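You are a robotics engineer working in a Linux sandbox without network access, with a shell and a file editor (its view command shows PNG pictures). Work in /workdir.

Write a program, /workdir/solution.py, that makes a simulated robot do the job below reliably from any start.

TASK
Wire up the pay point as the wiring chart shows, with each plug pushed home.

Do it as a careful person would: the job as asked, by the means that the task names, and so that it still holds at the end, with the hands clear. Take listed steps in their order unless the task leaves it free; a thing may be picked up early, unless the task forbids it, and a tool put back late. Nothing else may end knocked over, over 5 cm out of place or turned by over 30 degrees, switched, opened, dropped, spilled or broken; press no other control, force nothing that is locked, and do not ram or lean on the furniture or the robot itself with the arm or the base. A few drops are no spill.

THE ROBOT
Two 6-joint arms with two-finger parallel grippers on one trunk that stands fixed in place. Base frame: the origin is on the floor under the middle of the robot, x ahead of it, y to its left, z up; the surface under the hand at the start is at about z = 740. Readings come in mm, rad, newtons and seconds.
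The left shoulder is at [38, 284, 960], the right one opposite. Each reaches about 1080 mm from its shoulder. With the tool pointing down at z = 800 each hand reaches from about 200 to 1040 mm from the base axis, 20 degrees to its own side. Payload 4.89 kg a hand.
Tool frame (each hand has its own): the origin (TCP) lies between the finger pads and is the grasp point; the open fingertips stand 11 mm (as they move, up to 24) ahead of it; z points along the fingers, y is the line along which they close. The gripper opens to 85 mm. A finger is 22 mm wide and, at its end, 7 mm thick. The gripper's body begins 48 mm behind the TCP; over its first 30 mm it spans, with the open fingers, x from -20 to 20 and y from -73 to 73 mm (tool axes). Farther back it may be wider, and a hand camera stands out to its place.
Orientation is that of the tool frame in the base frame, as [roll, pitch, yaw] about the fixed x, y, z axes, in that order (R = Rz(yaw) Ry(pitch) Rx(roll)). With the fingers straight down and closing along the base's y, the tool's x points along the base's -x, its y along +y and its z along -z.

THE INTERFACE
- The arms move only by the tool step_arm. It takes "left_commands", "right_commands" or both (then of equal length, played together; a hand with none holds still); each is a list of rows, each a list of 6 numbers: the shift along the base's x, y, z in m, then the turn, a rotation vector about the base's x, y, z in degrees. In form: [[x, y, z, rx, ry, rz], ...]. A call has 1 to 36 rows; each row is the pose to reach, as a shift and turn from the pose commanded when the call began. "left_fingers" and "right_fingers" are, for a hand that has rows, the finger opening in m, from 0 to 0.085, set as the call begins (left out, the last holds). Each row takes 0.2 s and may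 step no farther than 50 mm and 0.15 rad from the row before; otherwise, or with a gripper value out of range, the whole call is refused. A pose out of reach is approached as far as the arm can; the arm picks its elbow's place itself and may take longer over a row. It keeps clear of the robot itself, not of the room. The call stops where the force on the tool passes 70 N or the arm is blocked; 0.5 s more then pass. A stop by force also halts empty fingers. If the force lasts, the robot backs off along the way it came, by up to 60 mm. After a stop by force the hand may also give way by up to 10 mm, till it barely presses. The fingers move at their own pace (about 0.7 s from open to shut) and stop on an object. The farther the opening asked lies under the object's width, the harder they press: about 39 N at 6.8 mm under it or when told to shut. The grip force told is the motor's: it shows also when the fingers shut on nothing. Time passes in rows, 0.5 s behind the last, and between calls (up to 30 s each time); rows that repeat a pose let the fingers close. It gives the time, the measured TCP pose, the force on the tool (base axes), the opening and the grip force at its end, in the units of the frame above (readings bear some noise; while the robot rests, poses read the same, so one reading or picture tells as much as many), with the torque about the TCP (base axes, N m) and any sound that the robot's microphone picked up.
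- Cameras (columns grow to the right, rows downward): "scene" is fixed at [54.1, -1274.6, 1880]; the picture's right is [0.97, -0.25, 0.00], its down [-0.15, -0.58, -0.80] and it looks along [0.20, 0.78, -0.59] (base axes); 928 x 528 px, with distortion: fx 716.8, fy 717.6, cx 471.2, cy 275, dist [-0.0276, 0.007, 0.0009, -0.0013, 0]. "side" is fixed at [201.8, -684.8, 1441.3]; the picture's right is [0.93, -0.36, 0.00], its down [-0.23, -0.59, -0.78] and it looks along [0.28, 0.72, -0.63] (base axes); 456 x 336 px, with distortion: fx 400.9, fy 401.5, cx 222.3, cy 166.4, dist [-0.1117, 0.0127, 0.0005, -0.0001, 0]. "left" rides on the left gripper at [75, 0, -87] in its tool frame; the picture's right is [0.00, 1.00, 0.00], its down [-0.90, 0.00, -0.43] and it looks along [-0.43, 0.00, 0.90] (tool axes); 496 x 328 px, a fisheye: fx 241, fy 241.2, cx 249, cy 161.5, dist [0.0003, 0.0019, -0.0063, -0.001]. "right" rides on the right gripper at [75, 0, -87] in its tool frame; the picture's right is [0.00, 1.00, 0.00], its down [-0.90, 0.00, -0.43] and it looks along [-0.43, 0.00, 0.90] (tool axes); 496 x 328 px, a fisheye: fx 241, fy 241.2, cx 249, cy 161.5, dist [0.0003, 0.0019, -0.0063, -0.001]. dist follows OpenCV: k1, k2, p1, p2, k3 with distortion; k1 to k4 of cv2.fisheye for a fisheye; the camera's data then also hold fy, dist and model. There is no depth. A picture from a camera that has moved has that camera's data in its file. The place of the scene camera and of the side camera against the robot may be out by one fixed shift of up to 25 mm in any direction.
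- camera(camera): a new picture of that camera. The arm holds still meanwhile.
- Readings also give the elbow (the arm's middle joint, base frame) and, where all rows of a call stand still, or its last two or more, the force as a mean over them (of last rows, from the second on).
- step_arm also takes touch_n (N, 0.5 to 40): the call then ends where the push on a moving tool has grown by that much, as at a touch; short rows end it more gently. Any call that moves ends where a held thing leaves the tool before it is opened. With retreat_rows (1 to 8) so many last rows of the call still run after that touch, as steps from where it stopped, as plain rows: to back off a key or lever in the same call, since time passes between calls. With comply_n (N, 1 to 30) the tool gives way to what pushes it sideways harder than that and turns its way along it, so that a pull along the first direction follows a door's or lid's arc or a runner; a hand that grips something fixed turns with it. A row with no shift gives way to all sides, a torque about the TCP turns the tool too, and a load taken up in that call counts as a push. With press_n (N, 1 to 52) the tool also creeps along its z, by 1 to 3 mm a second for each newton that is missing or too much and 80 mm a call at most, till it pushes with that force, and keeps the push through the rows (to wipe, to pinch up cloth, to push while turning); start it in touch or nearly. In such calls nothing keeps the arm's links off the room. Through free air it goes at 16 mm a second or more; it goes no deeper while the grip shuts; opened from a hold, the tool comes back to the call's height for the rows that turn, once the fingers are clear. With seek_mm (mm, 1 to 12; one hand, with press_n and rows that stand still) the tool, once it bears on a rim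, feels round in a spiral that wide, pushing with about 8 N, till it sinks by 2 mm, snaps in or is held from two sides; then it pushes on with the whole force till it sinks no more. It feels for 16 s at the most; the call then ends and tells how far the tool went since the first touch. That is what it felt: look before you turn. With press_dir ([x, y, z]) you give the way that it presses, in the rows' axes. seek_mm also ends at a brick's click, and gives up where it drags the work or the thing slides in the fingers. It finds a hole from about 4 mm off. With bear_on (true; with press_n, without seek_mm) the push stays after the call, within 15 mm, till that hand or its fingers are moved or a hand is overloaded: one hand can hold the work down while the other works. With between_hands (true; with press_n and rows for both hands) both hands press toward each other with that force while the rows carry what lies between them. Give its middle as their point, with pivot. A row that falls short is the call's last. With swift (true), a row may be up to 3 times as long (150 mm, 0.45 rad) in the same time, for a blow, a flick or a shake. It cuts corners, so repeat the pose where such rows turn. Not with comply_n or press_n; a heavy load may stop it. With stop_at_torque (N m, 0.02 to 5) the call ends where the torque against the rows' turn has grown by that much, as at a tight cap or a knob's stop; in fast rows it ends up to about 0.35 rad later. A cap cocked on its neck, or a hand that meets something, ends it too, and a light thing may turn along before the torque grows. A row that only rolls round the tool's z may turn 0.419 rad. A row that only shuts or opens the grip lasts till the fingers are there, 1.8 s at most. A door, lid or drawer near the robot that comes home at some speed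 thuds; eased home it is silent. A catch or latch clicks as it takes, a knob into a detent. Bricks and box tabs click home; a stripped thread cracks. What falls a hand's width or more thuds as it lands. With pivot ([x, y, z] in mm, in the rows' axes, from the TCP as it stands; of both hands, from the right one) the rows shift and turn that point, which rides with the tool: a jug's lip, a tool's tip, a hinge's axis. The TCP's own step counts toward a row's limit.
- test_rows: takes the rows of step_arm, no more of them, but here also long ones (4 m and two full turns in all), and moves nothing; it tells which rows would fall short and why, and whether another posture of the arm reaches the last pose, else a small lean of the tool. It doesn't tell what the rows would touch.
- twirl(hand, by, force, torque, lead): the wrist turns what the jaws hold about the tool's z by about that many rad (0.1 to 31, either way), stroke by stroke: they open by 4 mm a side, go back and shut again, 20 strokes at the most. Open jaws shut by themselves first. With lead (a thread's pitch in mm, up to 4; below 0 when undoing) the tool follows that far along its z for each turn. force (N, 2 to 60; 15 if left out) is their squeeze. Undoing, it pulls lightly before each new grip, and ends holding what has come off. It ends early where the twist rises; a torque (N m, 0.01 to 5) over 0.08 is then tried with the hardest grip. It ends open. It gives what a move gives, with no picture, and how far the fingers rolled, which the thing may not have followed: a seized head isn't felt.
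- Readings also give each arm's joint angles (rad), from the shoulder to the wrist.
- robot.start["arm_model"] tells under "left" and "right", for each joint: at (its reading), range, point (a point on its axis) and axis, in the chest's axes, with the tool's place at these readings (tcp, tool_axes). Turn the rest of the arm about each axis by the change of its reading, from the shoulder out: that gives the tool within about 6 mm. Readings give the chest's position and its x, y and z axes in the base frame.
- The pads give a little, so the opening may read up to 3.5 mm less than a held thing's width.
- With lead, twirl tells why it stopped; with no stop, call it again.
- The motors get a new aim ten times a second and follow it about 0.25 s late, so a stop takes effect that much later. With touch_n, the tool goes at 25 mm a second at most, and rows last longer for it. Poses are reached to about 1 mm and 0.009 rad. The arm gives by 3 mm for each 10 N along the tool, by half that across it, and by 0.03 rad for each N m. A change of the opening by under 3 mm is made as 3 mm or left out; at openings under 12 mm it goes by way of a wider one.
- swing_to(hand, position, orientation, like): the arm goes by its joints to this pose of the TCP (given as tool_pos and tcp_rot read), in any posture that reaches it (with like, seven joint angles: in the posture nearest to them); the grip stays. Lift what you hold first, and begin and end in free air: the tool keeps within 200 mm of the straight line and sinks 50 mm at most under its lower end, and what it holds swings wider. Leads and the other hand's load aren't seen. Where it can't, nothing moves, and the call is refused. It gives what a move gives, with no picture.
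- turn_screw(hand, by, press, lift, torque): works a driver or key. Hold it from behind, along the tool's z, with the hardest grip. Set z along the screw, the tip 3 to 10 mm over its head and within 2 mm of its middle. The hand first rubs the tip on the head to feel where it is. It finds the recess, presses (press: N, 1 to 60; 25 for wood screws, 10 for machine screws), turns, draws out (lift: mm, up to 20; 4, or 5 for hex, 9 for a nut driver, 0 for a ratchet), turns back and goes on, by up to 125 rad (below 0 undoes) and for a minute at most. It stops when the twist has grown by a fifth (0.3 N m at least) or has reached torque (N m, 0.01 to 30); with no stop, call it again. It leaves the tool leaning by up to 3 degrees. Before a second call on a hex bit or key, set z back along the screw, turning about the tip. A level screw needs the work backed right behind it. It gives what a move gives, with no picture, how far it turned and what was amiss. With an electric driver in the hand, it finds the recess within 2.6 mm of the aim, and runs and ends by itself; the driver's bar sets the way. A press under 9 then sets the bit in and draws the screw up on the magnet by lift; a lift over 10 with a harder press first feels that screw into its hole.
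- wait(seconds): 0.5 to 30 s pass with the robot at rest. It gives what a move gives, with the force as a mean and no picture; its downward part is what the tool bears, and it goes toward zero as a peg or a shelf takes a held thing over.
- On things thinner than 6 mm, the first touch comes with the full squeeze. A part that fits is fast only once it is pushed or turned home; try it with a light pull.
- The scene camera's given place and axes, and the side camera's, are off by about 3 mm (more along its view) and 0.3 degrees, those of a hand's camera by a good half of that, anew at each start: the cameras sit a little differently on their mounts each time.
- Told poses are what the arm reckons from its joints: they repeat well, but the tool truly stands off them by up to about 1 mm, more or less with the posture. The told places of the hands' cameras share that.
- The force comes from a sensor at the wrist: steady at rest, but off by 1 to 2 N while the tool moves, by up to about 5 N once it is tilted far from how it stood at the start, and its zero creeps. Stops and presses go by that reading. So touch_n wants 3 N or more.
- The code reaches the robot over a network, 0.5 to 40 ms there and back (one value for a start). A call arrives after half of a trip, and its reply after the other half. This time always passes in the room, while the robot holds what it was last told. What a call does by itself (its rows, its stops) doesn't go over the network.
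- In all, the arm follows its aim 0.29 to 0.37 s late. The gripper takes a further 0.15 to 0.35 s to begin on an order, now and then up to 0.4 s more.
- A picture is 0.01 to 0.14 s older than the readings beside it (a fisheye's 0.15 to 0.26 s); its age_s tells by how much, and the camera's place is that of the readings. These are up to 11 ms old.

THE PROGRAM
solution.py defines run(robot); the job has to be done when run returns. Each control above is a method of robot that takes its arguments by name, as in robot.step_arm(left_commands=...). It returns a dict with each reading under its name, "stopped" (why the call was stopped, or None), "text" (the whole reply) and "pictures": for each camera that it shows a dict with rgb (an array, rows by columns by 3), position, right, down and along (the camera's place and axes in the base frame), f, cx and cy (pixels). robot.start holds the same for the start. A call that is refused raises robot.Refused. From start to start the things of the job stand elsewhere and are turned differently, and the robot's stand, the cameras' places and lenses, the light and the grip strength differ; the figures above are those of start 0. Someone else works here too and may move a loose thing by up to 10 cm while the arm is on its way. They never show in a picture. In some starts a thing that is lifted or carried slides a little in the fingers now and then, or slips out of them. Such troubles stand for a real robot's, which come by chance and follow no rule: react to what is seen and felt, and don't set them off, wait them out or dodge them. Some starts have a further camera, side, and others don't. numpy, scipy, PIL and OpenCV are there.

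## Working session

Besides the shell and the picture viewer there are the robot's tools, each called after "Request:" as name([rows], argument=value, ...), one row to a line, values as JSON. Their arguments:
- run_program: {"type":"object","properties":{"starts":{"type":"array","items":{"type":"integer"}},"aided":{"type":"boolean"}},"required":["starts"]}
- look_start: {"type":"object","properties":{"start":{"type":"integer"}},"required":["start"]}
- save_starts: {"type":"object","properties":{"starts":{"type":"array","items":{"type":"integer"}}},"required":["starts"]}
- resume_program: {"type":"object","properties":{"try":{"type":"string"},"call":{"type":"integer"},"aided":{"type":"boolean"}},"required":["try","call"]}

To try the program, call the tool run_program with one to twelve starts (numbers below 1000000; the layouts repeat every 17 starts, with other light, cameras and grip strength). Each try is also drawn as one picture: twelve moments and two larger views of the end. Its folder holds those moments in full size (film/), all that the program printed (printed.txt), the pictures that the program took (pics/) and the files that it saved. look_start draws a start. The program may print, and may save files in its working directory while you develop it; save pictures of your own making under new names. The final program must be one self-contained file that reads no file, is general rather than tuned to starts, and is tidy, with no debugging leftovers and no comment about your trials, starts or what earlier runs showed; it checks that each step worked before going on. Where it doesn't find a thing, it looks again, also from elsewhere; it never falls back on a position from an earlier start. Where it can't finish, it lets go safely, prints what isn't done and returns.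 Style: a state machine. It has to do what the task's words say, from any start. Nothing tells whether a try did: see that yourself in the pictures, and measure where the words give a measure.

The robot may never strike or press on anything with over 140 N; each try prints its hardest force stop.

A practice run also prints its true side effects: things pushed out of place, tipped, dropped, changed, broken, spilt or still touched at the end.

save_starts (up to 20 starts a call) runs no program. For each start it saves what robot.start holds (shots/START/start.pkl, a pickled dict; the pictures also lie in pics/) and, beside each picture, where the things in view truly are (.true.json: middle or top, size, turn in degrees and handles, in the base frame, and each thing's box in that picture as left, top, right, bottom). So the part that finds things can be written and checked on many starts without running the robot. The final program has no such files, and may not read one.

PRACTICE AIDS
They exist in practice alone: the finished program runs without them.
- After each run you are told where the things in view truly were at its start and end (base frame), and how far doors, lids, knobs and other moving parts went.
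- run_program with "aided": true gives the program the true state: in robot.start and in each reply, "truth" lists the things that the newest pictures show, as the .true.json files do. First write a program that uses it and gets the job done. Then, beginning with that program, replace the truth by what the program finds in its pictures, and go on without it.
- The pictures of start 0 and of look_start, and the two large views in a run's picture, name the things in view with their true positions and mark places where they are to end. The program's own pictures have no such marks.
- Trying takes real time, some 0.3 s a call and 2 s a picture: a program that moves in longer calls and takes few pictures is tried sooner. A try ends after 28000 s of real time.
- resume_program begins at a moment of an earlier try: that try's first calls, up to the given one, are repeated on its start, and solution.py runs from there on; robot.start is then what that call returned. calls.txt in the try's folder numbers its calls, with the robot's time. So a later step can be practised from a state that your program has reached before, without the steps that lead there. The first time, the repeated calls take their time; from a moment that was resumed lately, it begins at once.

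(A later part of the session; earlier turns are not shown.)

```bash
cd /workdir && ls && cat build.sh lg.sh && wc -l src/*.py && cat src/p0*.py src/p1*.py src/p2*.py
```

```text
__pycache__
build.sh
cal.py
data.py
dv.py
e1.py
e2.py
e3.py
e4.py
e5.py
geo.py
lg.sh
lib0.py
mont.py
pics
runs
shots
solution.py
src
start0
t1.py
t2.py
unit.py
v
#!/bin/bash
cd /workdir; cat src/p[0-9].py > solution.py; [ "$1" = final ] || cat src/dev.py >> solution.py; python -m py_compile solution.py
#!/bin/bash
# compact log
sed -e 's/stopped in row \([0-9]*\) ([a-z]* hand): the force on the tool changed[^/]*/TOUCH\1 /' -e '/pic\[/d' -e 's/  */ /g' -e 's/\[ /[/g' -e 's/\.0\b//g' -e 's/\. / /g' runs/$1*/log.txt | cut -c1-${2:-200}
   60 src/dev.py
   49 src/p0.py
   79 src/p1.py
  229 src/p2.py
  225 src/p3.py
  134 src/p4.py
   83 src/p5.py
  303 src/p6.py
 1162 total
"""Wire up the pay point as its wiring chart shows.

Lengths are in mm, angles in degrees, forces in newtons, places in the base frame.
"""
import functools
import itertools
import re
from dataclasses import dataclass, field, replace

import cv2
import numpy as np
from scipy import ndimage
from scipy.optimize import least_squares
from scipy.spatial.transform import Rotation

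TABLE = 740.0
X, Y, Z = np.eye(3)

# The gripper and its camera, in the tool frame.
FINGERTIP = 24.8
FULLY_OPEN = 85.0
LENS = np.array([75.0, 0.0, -87.0])
LENS_AXES = np.array([[0, 1, 0], [-0.9029, 0, -0.4299], [-0.4299, 0, 0.9029]])


class Trouble(Exception):
    """A step did not work."""


def turn(axis, degrees):
    return Rotation.from_euler(axis, degrees, degrees=True).as_matrix()


def bearing(degrees):
    return np.array([np.cos(np.radians(degrees)), np.sin(np.radians(degrees)), 0.0])


def wrap(degrees):
    return (degrees + 180.0) % 360.0 - 180.0


def unit(vector):
    return vector / np.linalg.norm(vector, axis=-1, keepdims=True)


def frame(heading, pitch=0.0, roll=0.0):
    """Axes ahead, left and up of a thing that is turned, rolled and then raised at its nose."""
    return turn("z", heading) @ turn("x", roll) @ turn("y", -pitch)


# ---------------------------------------------------------------- pictures

class View:
    """A hand camera's fisheye picture and the place from which it was taken."""

    def __init__(self, picture, origin, axes):
        self.rgb = picture["rgb"]
        self.origin, self.axes = np.asarray(origin, float), np.asarray(axes, float)
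        self.focal = np.array([picture["f"], picture.get("fy", picture["f"])])
        self.centre = np.array([picture["cx"], picture["cy"]])
        self.series = np.r_[np.asarray(picture.get("dist", [0] * 4), float)[3::-1], 1.0]

    def project(self, points):
        local = (np.asarray(points, float) - self.origin) @ self.axes.T
        radius = np.hypot(local[..., 0], local[..., 1]) + 1e-9
        angle = np.arctan2(radius, local[..., 2])
        bent = angle * np.polyval(self.series, np.minimum(angle, 1.4) ** 2)
        return local[..., :2] * (bent / radius)[..., None] * self.focal + self.centre

    def ray(self, pixels):
        flat = (np.asarray(pixels, float) - self.centre) / self.focal
        angle = bent = np.linalg.norm(flat, axis=-1, keepdims=True) + 1e-9
        for _ in range(6):
            angle = bent / np.polyval(self.series, angle ** 2)
        return np.concatenate([flat / bent * np.sin(angle), np.cos(angle)], -1) @ self.axes

    def sample(self, points, image=None):
        """The picture at a grid of places; black where it doesn't show them."""
        pixels = self.project(points).astype(np.float32)
        image = self.rgb if image is None else image
        return cv2.remap(image, pixels[..., 0], pixels[..., 1], cv2.INTER_LINEAR)


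def grid(corner, across, down, columns, rows):
    return (np.asarray(corner, float) + np.arange(columns)[None, :, None] * np.asarray(across)
            + np.arange(rows)[:, None, None] * np.asarray(down))


def triangulate(origins, points):
    """The place nearest to the sight lines from the origins through the points."""
    across = [np.eye(3) - np.outer(d, d) for d in unit(np.asarray(points) - origins)]
    return np.linalg.solve(sum(across), sum(a @ o for a, o in zip(across, origins)))


def chroma(rgb):
    """Per pixel: log red/green, log blue/green and log green."""
    logs = np.log(cv2.GaussianBlur(rgb.astype(np.float32), (0, 0), 0.6) + 6)
    return np.stack([logs[..., 0] - logs[..., 1], logs[..., 2] - logs[..., 1], logs[..., 1]], -1)


def locate_lens(picture):
    """Where the camera sits in the tool frame, from the outline of the wide open fingers."""
    points, outward = [], []
    for side in (1, -1):
        for edge, normal in (([[11, side * y, 7.1] for y in np.linspace(44, 48, 4)], Z),
                             ([[x, side * 42.5, 9.8] for x in np.linspace(-6, 6, 7)], -side * Y),
                             ([[-11, side * 42.5, z] for z in np.linspace(-21, 3, 7)], -side * Y)):
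            points += edge
            outward += [normal] * len(edge)
    points, outward = np.array(points, float), np.array(outward)
    grey = ndimage.gaussian_filter(picture["rgb"].mean(2), 0.7)
    lens = LENS
    for reach in (9, 4, 4):
        view = View(picture, lens, LENS_AXES)
        pixels = view.project(points)
        normals = unit(view.project(points + outward) - pixels)
        steps = np.arange(-reach, reach + 0.1, 0.25)
        lines = pixels[:, None] + steps[None, :, None] * normals[:, None]
        slope = np.gradient(ndimage.map_coordinates(grey, [lines[..., 1], lines[..., 0]]), axis=1)
        weight = np.clip(slope - 0.6 * slope.max(1, keepdims=True), 1e-9, None)
        edges = pixels + ((weight * steps).sum(1) / weight.sum(1))[:, None] * normals
        fit = least_squares(
            lambda at: ((View(picture, at, LENS_AXES).project(points) - edges) * normals).sum(1),
            lens, loss="soft_l1", f_scale=0.5)
        lens = fit.x
    trusted = np.median(np.abs(fit.fun)) < 0.8 and np.linalg.norm(lens - LENS) < 8
    return lens if trusted else LENS


# ---------------------------------------------------------------- the pay point and its chart

SOCKET_HEIGHT = 42.0
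HUB_HEIGHT, DEVICE_HEIGHT, SIGN_HEIGHT = 80.0, 130.0, 162.0
CHART_BEHIND, CHART_LEAN = 270.0, 27.0


@dataclass(frozen=True)
class Shape:
    """A kind of plug: its body, and the metal nose that stands out ahead of it."""
    flat: bool
    length: float
    width: float
    height: float
    nose: float


FLAT = Shape(True, 29.0, 17.0, 12.0, 7.0)
ROUND = Shape(False, 30.0, 14.0, 14.0, 10.0)


@dataclass
class Front:
    """The upright plane in which the devices have their sockets."""
    point: np.ndarray
    heading: float

    @property
    def inward(self):
        return bearing(self.heading)

    @property
    def left(self):
        return bearing(self.heading + 90)

    def distance(self, points):
        return (self.point - points) @ self.inward

    def patch(self, middle, width, height, step):
        columns, rows = 2 * round(width / 2 / step) + 1, 2 * round(height / 2 / step) + 1
        corner = middle + self.left * (columns // 2 * step) + Z * (rows // 2 * step)
        return grid(corner, -self.left * step, -Z * step, columns, rows)


@dataclass(eq=False)
class Socket:
    place: np.ndarray
    shape: Shape
    name: str = ""
    colour: str = ""
    on_hub: bool = False
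    filled: bool = False


def find_front(views):
    """The devices' front, roughly, from the near edge of the wooden plank that bears them."""
    places = grid([760, 620, TABLE + 10], -2 * Y, -2 * X, 620, 230)
    edge = []
    for view in views:
        image = view.sample(places)
        tint = chroma(image)
        tint -= np.median(tint[160:][image[160:].max(2) > 12], 0)
        wood = (tint[..., 0] > 0.17) & (np.abs(tint[..., 1] + 0.52) < 0.37) & (tint[..., 2] < -0.1)
        wood = ndimage.binary_opening(wood, np.ones((2, 9)))
        edge.append(places[1:][wood[:-1] & ~wood[1:]])
    edge = np.vstack(edge)
    votes = []
    for heading in np.arange(-20, 20.1, 0.25):
        counts, bins = np.histogram(edge @ bearing(heading), np.arange(250, 780))
        counts = np.convolve(counts, np.ones(5), "same")
        votes.append((counts.max(), heading, bins[counts.argmax()]))
    count, heading, distance = max(votes)
    if count < 90:
        return None
    return Front(bearing(heading) * (distance + 8) + Z * (TABLE + SOCKET_HEIGHT), heading)


def socket_template(shape, step):
    up, along = np.mgrid[-6.5:6.6:step, -8.5:8.6:step]
    outside = (np.maximum(np.abs(along) - 4.8, np.abs(up) - 1.9) if shape.flat
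               else np.hypot(along, up) - 2.9)
    return (1 / (1 + np.exp(-outside / 0.55))).astype(np.float32)


def spot_sockets(view, front, middle, width, height, shapes=(FLAT, ROUND)):
    """Likeness, place on the front and shape of each empty socket in a window, best first."""
    step = 0.5
    places = front.patch(middle, width + 17, height + 13, step)
    grey = view.sample(places).mean(2).astype(np.float32)
    scores = np.array([cv2.matchTemplate(grey, socket_template(shape, step), cv2.TM_CCOEFF_NORMED)
                       for shape in shapes])
    best = scores.max(0)
    peaks = (best > 0.72) & (best == ndimage.maximum_filter(best, 31))
    found = []
    for row, column in np.argwhere(peaks[1:-1, 1:-1]) + 1:
        kind = scores[:, row, column].argmax()
        score = scores[kind]
        down, across = (0.5 * (a - c) / (a - 2 * b + c - 1e-9) for a, b, c in
                        (score[row - 1:row + 2, column], score[row, column - 1:column + 2]))
        if np.ptp(grey[row + 4:row + 23, column + 4:column + 31]) > 20:
            place = places[row + 13, column + 17] - (front.left * across + Z * down) * step
            found.append((score[row, column], place, shapes[kind]))
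    return sorted(found, key=lambda spot: -spot[0])


def find_sockets(views, front):
    """The front, exactly, and its sockets from left to right; None unless all eight are seen."""
    sights = []
    for view in views:
        ahead = view.origin + front.inward * front.distance(view.origin)
        middle = np.r_[ahead[:2], front.point[2]]
        sights += [(view.origin, *spot) for spot in spot_sockets(view, front, middle, 520, 18)]
    sights.sort(key=lambda sight: -sight[2] @ front.left)
    groups = []
    for sight in sights:
        if not groups or np.linalg.norm(groups[-1][-1][2] - sight[2]) > 12:
            groups.append([])
        groups[-1].append(sight)
    groups = [group for group in groups if len(group) > 1 or group[0][1] > 0.85]
    crossed = np.array([triangulate(np.array([s[0] for s in group]), [s[2] for s in group])
                        for group in groups if len(group) > 2])
    if len(groups) != 8 or len(crossed) < 4:
        return None
    slopes = [(b[0] - a[0]) / (b[1] - a[1]) for a, b in itertools.combinations(crossed, 2)
              if abs(b[1] - a[1]) > 80]
    heading = -np.degrees(np.arctan(np.median(slopes)))
    front = Front(bearing(heading) * np.median(crossed @ bearing(heading))
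                  + Z * np.median(crossed[:, 2]), heading)
    sockets = []
    for group in groups:
        origin, _, place, _ = min(group, key=lambda s: abs((s[2] - s[0]) @ front.left))
        place = origin + (place - origin) * front.distance(origin) / ((place - origin) @ front.inward)
        shape = max((FLAT, ROUND), key=lambda kind: sum(s[1] for s in group if s[3] is kind))
        sockets.append(Socket(np.r_[place[:2], front.point[2]], shape))
    return front, sockets


def split_off_hub(sockets):
    """The four sockets that stand side by side, which count from the left, and the others."""
    first = min(range(len(sockets) - 3),
                key=lambda i: np.linalg.norm(sockets[i].place - sockets[i + 3].place))
    return sockets[first:first + 4], sockets[:first] + sockets[first + 4:]


def cut_out_label(view, front, socket):
    """The word above a device's socket, dark on light."""
    grey = view.sample(front.patch(socket.place + 21 * Z, 86, 19, 0.5)).mean(2).astype(np.float32)
    busy = np.flatnonzero(grey.std(0) > 0.4 * np.percentile(grey.std(0), 90))
    margin = max(busy[0], grey.shape[1] - 1 - busy[-1], 1)
    word = grey[:, margin:-margin]
    return word if word[[0, -1]].mean() > word.mean() else -word


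def word_likeness(box, label):
    best = -1.0
    for width in range(68, 104, 2):
        size = (width, min(round(width * label.shape[0] / label.shape[1]), box.shape[0] - 4))
        scaled = cv2.resize(label, size, interpolation=cv2.INTER_AREA)
        best = max(best, cv2.matchTemplate(box, scaled, cv2.TM_CCOEFF_NORMED).max())
    return best


def chart_rows(view, front, hub_place):
    """Colour and word box of the chart's rows from the top down, or None if it isn't clear."""
    up = frame(front.heading, -CHART_LEAN) @ Z
    corner = hub_place + front.inward * CHART_BEHIND + 90 * Z + 170 * up + 480 * front.left
    image = view.sample(grid(corner, -front.left, -up, 960, 340))
    tint = chroma(image)
    tint -= np.median(tint[tint[..., 2] >= np.percentile(tint[..., 2], 88)], 0)
    red, blue = tint[..., 0], tint[..., 1]
    bars = []
    for colour, mask in (("blue", blue - red > 0.3), ("red", (red > 0.42) & (blue > -0.25)),
                         ("yellow", (blue < -0.4) & (red < 0.4))):
        labels, _ = ndimage.label(mask)
        boxes = [(box[1].stop - box[1].start, number, box[0].stop - box[0].start)
                 for number, box in enumerate(ndimage.find_objects(labels), 1)]
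        boxes = [box for box in boxes if 110 < box[0] < 230 and box[2] < 45]
        if not boxes:
            return None
        rows, columns = np.nonzero(labels == max(boxes)[1])
        slope, level = np.polyfit(columns, rows, 1)
        bars.append((colour, np.array([columns.max(), slope * columns.max() + level, slope,
                                       np.ptp(columns)])))
    bars.sort(key=lambda bar: bar[1][1])
    top, middle, bottom = (bar[1] for bar in bars)
    upper, lower = middle[1] - top[1], bottom[1] - middle[1]
    grey = image.mean(2).astype(np.float32)

    def strip(bar, start, length, height):
        along = np.array([1, bar[2]]) * top[3] / 180
        down = np.array([-along[1], along[0]])
        pixels = grid(bar[:2] + along * start - down * height / 2, along, down, length, height)
        return cv2.remap(grey, *pixels.astype(np.float32).transpose(2, 0, 1), cv2.INTER_LINEAR)

    if upper > 1.5 * lower:
        bars.insert(1, ("white", (top + middle) / 2))
    elif lower > 1.5 * upper:
        bars.insert(2, ("white", (middle + bottom) / 2))
    elif strip(2 * top - middle, -230, 40, 24).mean() < 0.6 * np.median(strip(top, 10, 90, 30)):
        bars.insert(0, ("white", 2 * top - middle))
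    else:
        bars.append(("white", 2 * bottom - middle))
    return [(colour, strip(bar, 0, 114, 42)) for colour, bar in bars]


def read_chart(chart_views, front_views, front, hub, devices):
    """For each of the hub's sockets the lead's colour and the device's socket, or None."""
    readings = [rows for rows in (chart_rows(view, front, (hub[1].place + hub[2].place) / 2)
                                  for view in chart_views) if rows]
    orders = [tuple(colour for colour, _ in rows) for rows in readings]
    colours = max(orders, key=orders.count, default=None)
    if colours is None or 2 * orders.count(colours) <= len(orders):
        return None
    readings = [rows for rows, order in zip(readings, orders) if order == colours]
    likeness = np.zeros((len(hub), len(devices)))
    for column, device in enumerate(devices):
        nearest = sorted(front_views, key=lambda view: np.linalg.norm(view.origin - device.place))
        labels = [cut_out_label(view, front, device) for view in nearest[:2]]
        for row in range(len(hub)):
            likeness[row, column] = max(word_likeness(rows[row][1], label)
                                        for rows in readings for label in labels)
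    ranked = sorted((likeness[range(len(hub)), order].sum(), order)
                    for order in itertools.permutations(range(len(devices)))
                    if all(socket.shape is devices[i].shape for socket, i in zip(hub, order)))
    if not ranked or ranked[-1][0] < 2.7 or any(s > ranked[-1][0] - 0.15 for s, _ in ranked[:-1]):
        return None
    return [(colour, devices[i]) for colour, i in zip(colours, ranked[-1][1])]
```

```bash
cd /workdir && cat src/p3*.py src/p4*.py
```

```text
# ---------------------------------------------------------------- plugs and cords

BOOT = 10.0
CORD_RADIUS = 2.0
MAP_STEP = 1.5
CIRCLE = np.array([bearing(angle)[:2] for angle in range(15, 360, 30)])
COLOURS = ("blue", "red", "yellow", "white")
TINTS = {"blue": (-0.48, 0.64), "red": (0.82, 0.0), "yellow": (0.13, -1.05)}


@dataclass(frozen=True, eq=False)
class Plug:
    colour: str
    shape: Shape
    centre: np.ndarray
    heading: float
    pitch: float = 0.0
    roll: float = 0.0
    score: float = 0.0

    @property
    def axes(self):
        return frame(self.heading, self.pitch, self.roll)

    def along(self, distance):
        return self.centre + distance * self.axes[:, 0]

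    def takes_up(self, places):
        local = (places - self.centre) @ frame(self.heading)
        return (np.abs(local[..., 0] + 7) < 36) & (np.abs(local[..., 1]) < self.shape.width * 0.8)

    def ring(self, at, section):
        return self.centre + np.c_[np.full(len(section), at), section] @ self.axes.T

    def body(self):
        half = np.array([self.shape.width, self.shape.height]) / 2
        section = (np.sign(CIRCLE) * (half - 2.5) + 2.5 * CIRCLE) if self.shape.flat else half * CIRCLE
        return np.vstack([self.ring(end * (self.shape.length / 2 - 0.6), section) for end in (1, -1)])

    def nose(self):
        end, section = self.shape.length / 2, CIRCLE * [5.2 if self.shape.flat else 3.5, 3.5]
        return np.vstack([self.ring(end, section), self.ring(end + self.shape.nose, section)])

    def boot(self):
        end = -self.shape.length / 2
        return np.vstack([self.ring(end, 4 * CIRCLE), self.ring(end - BOOT, 2.8 * CIRCLE)])


class TableView(View):
    """A view of the table before the devices, with how much of each lead's colour each pixel has."""

    def __init__(self, view, front):
        vars(self).update(vars(view))
        rows, columns = self.rgb.shape[:2]
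        rays = self.ray(np.dstack(np.meshgrid(np.arange(columns), np.arange(rows))))
        reach = (TABLE - self.origin[2]) / np.minimum(rays[..., 2], -1e-3)
        distance = front.distance(self.origin + rays * reach[..., None])
        self.usable = (distance > 9) & (reach < 800) & ~self.own_gripper()
        middle = self.usable & (distance < 290) & (reach < 650)
        tint = chroma(self.rgb)
        tint -= np.median(tint[middle] if middle.any() else tint.reshape(-1, 3), 0)
        strength = np.linalg.norm(tint[..., :2], axis=2) + 1e-6
        size = int(np.clip(self.focal[0] * 60 / (self.origin[2] - TABLE), 25, 91)) | 1
        plain = self.usable & (strength < 0.2) & (tint[..., 2] > -1.1)
        on_table = ndimage.uniform_filter(plain * 1.0, size) > 0.35 * ndimage.uniform_filter(
            self.usable * 1.0, size)
        nearest = ndimage.distance_transform_edt(~plain, return_distances=False, return_indices=True)
        levels = np.clip(tint[..., 2][tuple(nearest)] * 80 + 128, 0, 255).astype(np.uint8)
        ground = (cv2.medianBlur(levels, size) - 128.0) / 80
        self.amounts = {"white": np.clip((np.exp(tint[..., 2] - ground) - 1.12) / 0.8, 0, 3)
                        * np.clip((0.4 - strength) / 0.12, 0, 1) * on_table}
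        for colour, pure in TINTS.items():
            amount = np.maximum(tint[..., :2] @ pure, 0) / np.dot(pure, pure)
            alike = amount * np.linalg.norm(pure) / strength
            self.amounts[colour] = amount * np.clip((alike - 0.78) / 0.12, 0, 1)
        self.amounts["blue"] *= on_table | (self.amounts["blue"] > 0.7)
        self.amounts = {colour: (amount * self.usable).astype(np.float32)
                        for colour, amount in self.amounts.items()}
        self.plain = plain.astype(np.float32)

    def own_gripper(self):
        """The dark parts of the picture that hang together with its lower rim."""
        light = cv2.GaussianBlur(self.rgb.max(2), (0, 0), 1)
        dark = light < 0.36 * np.percentile(light, 70)
        labels, _ = ndimage.label(dark)
        return ndimage.binary_dilation(np.isin(labels, labels[-1][dark[-1]]), iterations=2)


def table_patch(middle, depth, width, height):
    corner = np.r_[middle[0] + depth / 2, middle[1] + width / 2, TABLE + height]
    return grid(corner, -Y * MAP_STEP, -X * MAP_STEP, int(width / MAP_STEP), int(depth / MAP_STEP))


def table_depth(views, front):
    """How far the table's near edge lies before the devices."""
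    places = grid(np.r_[front.point[:2], TABLE] - 150 * front.inward + 400 * front.left,
                  -4 * front.left, -2 * front.inward, 200, 200)
    bare = np.max([view.sample(places, view.plain) for view in views], 0).mean(1)
    return 150.0 + 2 * np.argmax(np.r_[bare, 0] < 0.55)


@functools.cache
def plug_kernel(shape, heading):
    """Weights that tell a plug, with its cord behind it, from the table around it."""
    offsets = grid([39, 39, 0], -Y * MAP_STEP, -X * MAP_STEP, 53, 53)
    along, aside = offsets @ bearing(heading), np.abs(offsets @ bearing(heading + 90))
    end, side = np.abs(along) - shape.length / 2, aside - shape.width / 2
    core = (end < -1.5) & (side < -1.5)
    flanks = (end < 1) & (side > 4.5) & (side < 9)
    ends = (end > 5) & (end < 14) & (side < 3) & ((along > 0) | (aside > 6.5))
    line = (end > 3) & (end < 22) & (aside < 2.5)
    parts = ((core, 1), (flanks, -0.6), (ends, -0.5),
             (line & (along < 0), 0.5), (line & (along > 0), -0.4))
    return sum(weight * part / part.sum() for part, weight in parts).astype(np.float32)


def spot_plugs(view, colour, shape, middle, depth, width):
    """Likely plugs of one colour in a window on the table, best first."""
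    places = table_patch(middle, depth, width, shape.height * 0.6)
    amount = np.minimum(view.sample(places, view.amounts[colour]), 1)
    thick = np.nonzero(cv2.GaussianBlur(amount, (0, 0), 2.5) > 0.42)
    headings = np.arange(-180, 180, 10)
    kernels = np.array([plug_kernel(shape, heading).ravel() for heading in headings])
    windows = np.lib.stride_tricks.sliding_window_view(np.pad(amount, 26), (53, 53))[thick]
    scores = windows.reshape(-1, kernels.shape[1]) @ kernels.T
    places, best, found = places[thick], scores.max(1), []
    while best.max(initial=0) > 0.55 and len(found) < 5:
        at = best.argmax()
        plug = Plug(colour, shape, np.r_[places[at, :2], TABLE + shape.height / 2],
                    float(headings[scores[at].argmax()]), score=float(best[at]))
        found.append(plug)
        best[plug.takes_up(places)] = 0
    return found


def cover(outline, pixels):
    """How much of each pixel lies within the convex hull of the outline's points."""
    hull = outline[cv2.convexHull(outline.astype(np.float32), returnPoints=False)[:, 0]]
    sides = np.roll(hull, -1, 0) - hull
    normals = np.c_[sides[:, 1], -sides[:, 0]] / (np.linalg.norm(sides, axis=1)[:, None] + 1e-9)
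    outside = (pixels @ normals.T - (hull * normals).sum(1)).max(1)
    return 0.5 - 0.5 * np.tanh(outside / 1.5)


def draw_plug(view, plug, pixels):
    body = plug.body()
    shown = cover(view.project(body), pixels)
    if plug.colour == "white" and plug.shape.flat:
        shown = 0.15 * shown + 0.85 * cover(view.project(body[body[:, 2] > np.median(body[:, 2])]), pixels)
    return np.maximum(shown, cover(view.project(plug.boot()), pixels))


def stencil(view, parts, margin):
    """The pixels that show these convex parts, or lie within a margin in mm of them."""
    mask = np.ones(view.rgb.shape[:2], np.uint8)
    for part in parts:
        cv2.fillConvexPoly(mask, cv2.convexHull(view.project(part).round().astype(np.int32)), 0)
    scale = view.focal[0] / np.linalg.norm(parts[0][0] - view.origin)
    return cv2.distanceTransform(mask, cv2.DIST_L2, 3) <= margin * scale


def fit_plug(views, plug):
    """The pose that matches the plug's outline best; its score is the share that is matched.

    One view can't tell height and lean, so these then stay as they are.
    """
    windows = []
    for view in views:
        others = sum(view.amounts[colour] for colour in COLOURS if colour != plug.colour)
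        hidden = ndimage.binary_dilation(others > 0.55, iterations=2) | ~view.usable
        if (view.origin - plug.along(plug.shape.length / 2)) @ plug.axes[:, 0] > -40:
            hidden |= stencil(view, [plug.nose()], 1)
        rows, columns = np.nonzero(stencil(view, [plug.body(), plug.boot()], 4) & ~hidden)
        if len(rows) > 50:
            seen = view.amounts[plug.colour][rows, columns]
            seen = np.minimum(seen / max(np.percentile(seen, 70), 0.5), 1)
            windows.append((view, np.c_[columns, rows], seen))
    if not windows:
        return replace(plug, score=0.0)
    start = np.r_[plug.centre, plug.heading, plug.pitch, plug.roll]
    lying = [TABLE + plug.shape.height / 2, 0, 0] if len(windows) > 1 else start[[2, 4, 5]]
    stiffness = np.array([0.4, 0.1, 0.06]) * (1 if len(windows) > 1 else 100)

    def posed(values):
        return replace(plug, centre=values[:3], heading=values[3], pitch=values[4], roll=values[5])

    def misfit(change):
        values = start + change
        errors = [draw_plug(view, posed(values), pixels) - seen for view, pixels, seen in windows]
        return np.concatenate(errors + [stiffness * (values[[2, 4, 5]] - lying)])

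    fitted = posed(start + least_squares(misfit, np.zeros(6), x_scale=[1, 1, 1, 4, 4, 8],
                                         ftol=1e-4, max_nfev=25).x)
    drawn = np.concatenate([draw_plug(view, fitted, pixels) for view, pixels, _ in windows])
    seen = np.concatenate([seen for _, _, seen in windows])
    return replace(fitted, score=float(np.minimum(drawn, seen).sum() / np.maximum(drawn, seen).sum()))


def clutter(views, places, without=None, colours=COLOURS):
    """Whether the views show a lead of these colours at the places, leaving one plug out."""
    shown = np.zeros(places.shape[:-1], bool)
    for view in views:
        amount = np.max([view.amounts[colour] - 0.12 * (colour == "white") for colour in colours], 0)
        if without is not None:
            amount = amount * ~stencil(view, [without.body(), without.boot(), without.nose()], 2)
        shown |= view.sample(places, amount) > 0.5
    return shown


def follow_cord(views, colour, start, heading, length):
    """Places and headings along a cord that lies on the table, 5 mm apart."""
    trail, place = [], np.r_[start[:2], TABLE + CORD_RADIUS + 1]
    for _ in range(int(length / 5)):
        bends = np.arange(-24, 25, 4)
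        places = place + np.array([bearing(heading + bend) for bend in bends])[:, None] * np.arange(3, 20)[:, None]
        seen = np.minimum([view.sample(places, view.amounts[colour]) for view in views], 1)
        best = np.argmax(seen.mean((0, 2)) - np.abs(bends) / 400)
        if seen[:, best].max(0).mean() < 0.3:
            break
        heading += bends[best]
        place = place + 5 * bearing(heading)
        trail.append((place, heading))
    return trail


# ---------------------------------------------------------------- the hands

@dataclass(frozen=True, eq=False)
class Pose:
    """The middle between the shut fingertips, and how the hand stands.

    Heading is the way that its camera faces, tilt how far the fingers are swung that way.
    """
    tip: np.ndarray
    heading: float = 0.0
    tilt: float = 0.0
    roll: float = 0.0

    @property
    def axes(self):
        return frame(self.heading, self.tilt, self.roll) * [-1, 1, -1]

    @property
    def tcp(self):
        return self.tip - FINGERTIP * self.axes[:, 2]

    @property
    def angles(self):
        return np.array([self.heading, self.tilt, self.roll])

    def shifted(self, by):
        return replace(self, tip=self.tip + by)

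    def at_height(self, height):
        return replace(self, tip=np.r_[self.tip[:2], TABLE + height])

    def row_to(self, other):
        twist = Rotation.from_matrix(other.axes @ self.axes.T).as_rotvec(degrees=True)
        return [float(value) for value in (*(other.tcp - self.tcp) / 1000, *twist)]


def steps_through(poses, step):
    """The poses from the first on through the others, at most a step or 7.5 degrees apart."""
    steps = []
    for a, b in zip(poses, poses[1:]):
        count = int(np.ceil(max(np.linalg.norm(b.tcp - a.tcp) / step,
                                np.linalg.norm(b.angles - a.angles) / 7.5, 0.5)))
        steps += [Pose(a.tip + (b.tip - a.tip) * share, *(a.angles + (b.angles - a.angles) * share))
                  for share in np.arange(1, count + 1) / count]
    return steps


class Rig:
    """The robot, its newest readings, and the sounds heard since they were last cleared."""

    def __init__(self, robot):
        self.robot, self.readings, self.sounds = robot, robot.start, []
        self.hands = (Hand(self, "left", 1), Hand(self, "right", -1))

    def step(self, **arguments):
        try:
            self.readings = self.robot.step_arm(**arguments)
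        except self.robot.Refused as refusal:
            raise Trouble(f"a move was refused: {refusal}") from refusal
        for line in self.readings["text"].splitlines():
            if line.startswith("heard"):
                self.sounds += re.findall(r"snap|pop", line)
        return self.readings["stopped"]

    def move(self, routes, openings=None, step=42.0, settle=2, **options):
        """Leads the hands through their poses together; False if a force stopped them."""
        starts = {hand: hand.pose for hand in routes}
        steps = {hand: steps_through([starts[hand], *poses], step) for hand, poses in routes.items()}
        count = max(map(len, steps.values())) + settle
        for first in range(0, count, 24):
            arguments = dict(options)
            for hand, poses in steps.items():
                part = [poses[min(i, len(poses) - 1)] for i in range(first, min(first + 24, count))]
                arguments[hand.name + "_commands"] = [starts[hand].row_to(pose) for pose in part]
                starts[hand] = part[-1]
                if first == 0 and hand in (openings or {}):
                    arguments[hand.name + "_fingers"] = float(openings[hand]) / 1000
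            if self.step(**arguments):
                return False
        return True


class Hand:
    def __init__(self, rig, name, side):
        self.rig, self.name, self.side, self.lens = rig, name, side, LENS

    def read(self, what):
        return np.array(self.rig.readings[f"{self.name}_{what}"], float)

    @property
    def opening(self):
        return float(self.read("gripper_width"))

    @property
    def pose(self):
        axes = Rotation.from_euler("xyz", self.read("tcp_rot")).as_matrix()
        heading, roll, dip = Rotation.from_matrix(axes * [-1, 1, -1]).as_euler("ZXY", degrees=True)
        joints = np.degrees(self.read("joint angles"))
        wound = self.side * (joints[-1] - joints[0])
        return Pose(self.read("tool_pos") + FINGERTIP * axes[:, 2], wound + wrap(heading - wound),
                    -dip, roll)

    def picture(self):
        return self.rig.robot.camera(camera=self.name)["pictures"][self.name]

    def view(self, picture=None):
        pose = self.pose
        return View(picture or self.picture(), pose.tcp + pose.axes @ self.lens,
                    LENS_AXES @ pose.axes.T)

    def move(self, *poses, opening=None, **options):
        return self.rig.move({self: poses}, None if opening is None else {self: opening}, **options)

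    def go(self, *poses, **options):
        """A move that has to arrive."""
        if not self.move(*poses, **options) or np.linalg.norm(self.pose.tip - poses[-1].tip) > 8:
            raise Trouble(f"the {self.name} hand did not get where it was sent")

    def grip(self, opening):
        self.rig.step(**{self.name + "_commands": [[0.0] * 6] * 2,
                         self.name + "_fingers": float(opening) / 1000})

    def reaches(self, poses):
        start = self.pose
        steps = steps_through([start, *poses], 60)
        chosen = np.unique(np.linspace(0, len(steps) - 1, 36).round().astype(int))
        rows = [start.row_to(steps[i]) for i in chosen]
        try:
            reply = self.rig.robot.test_rows(**{self.name + "_commands": rows})
        except self.rig.robot.Refused:
            return False
        return "fall short" not in reply["text"]
```

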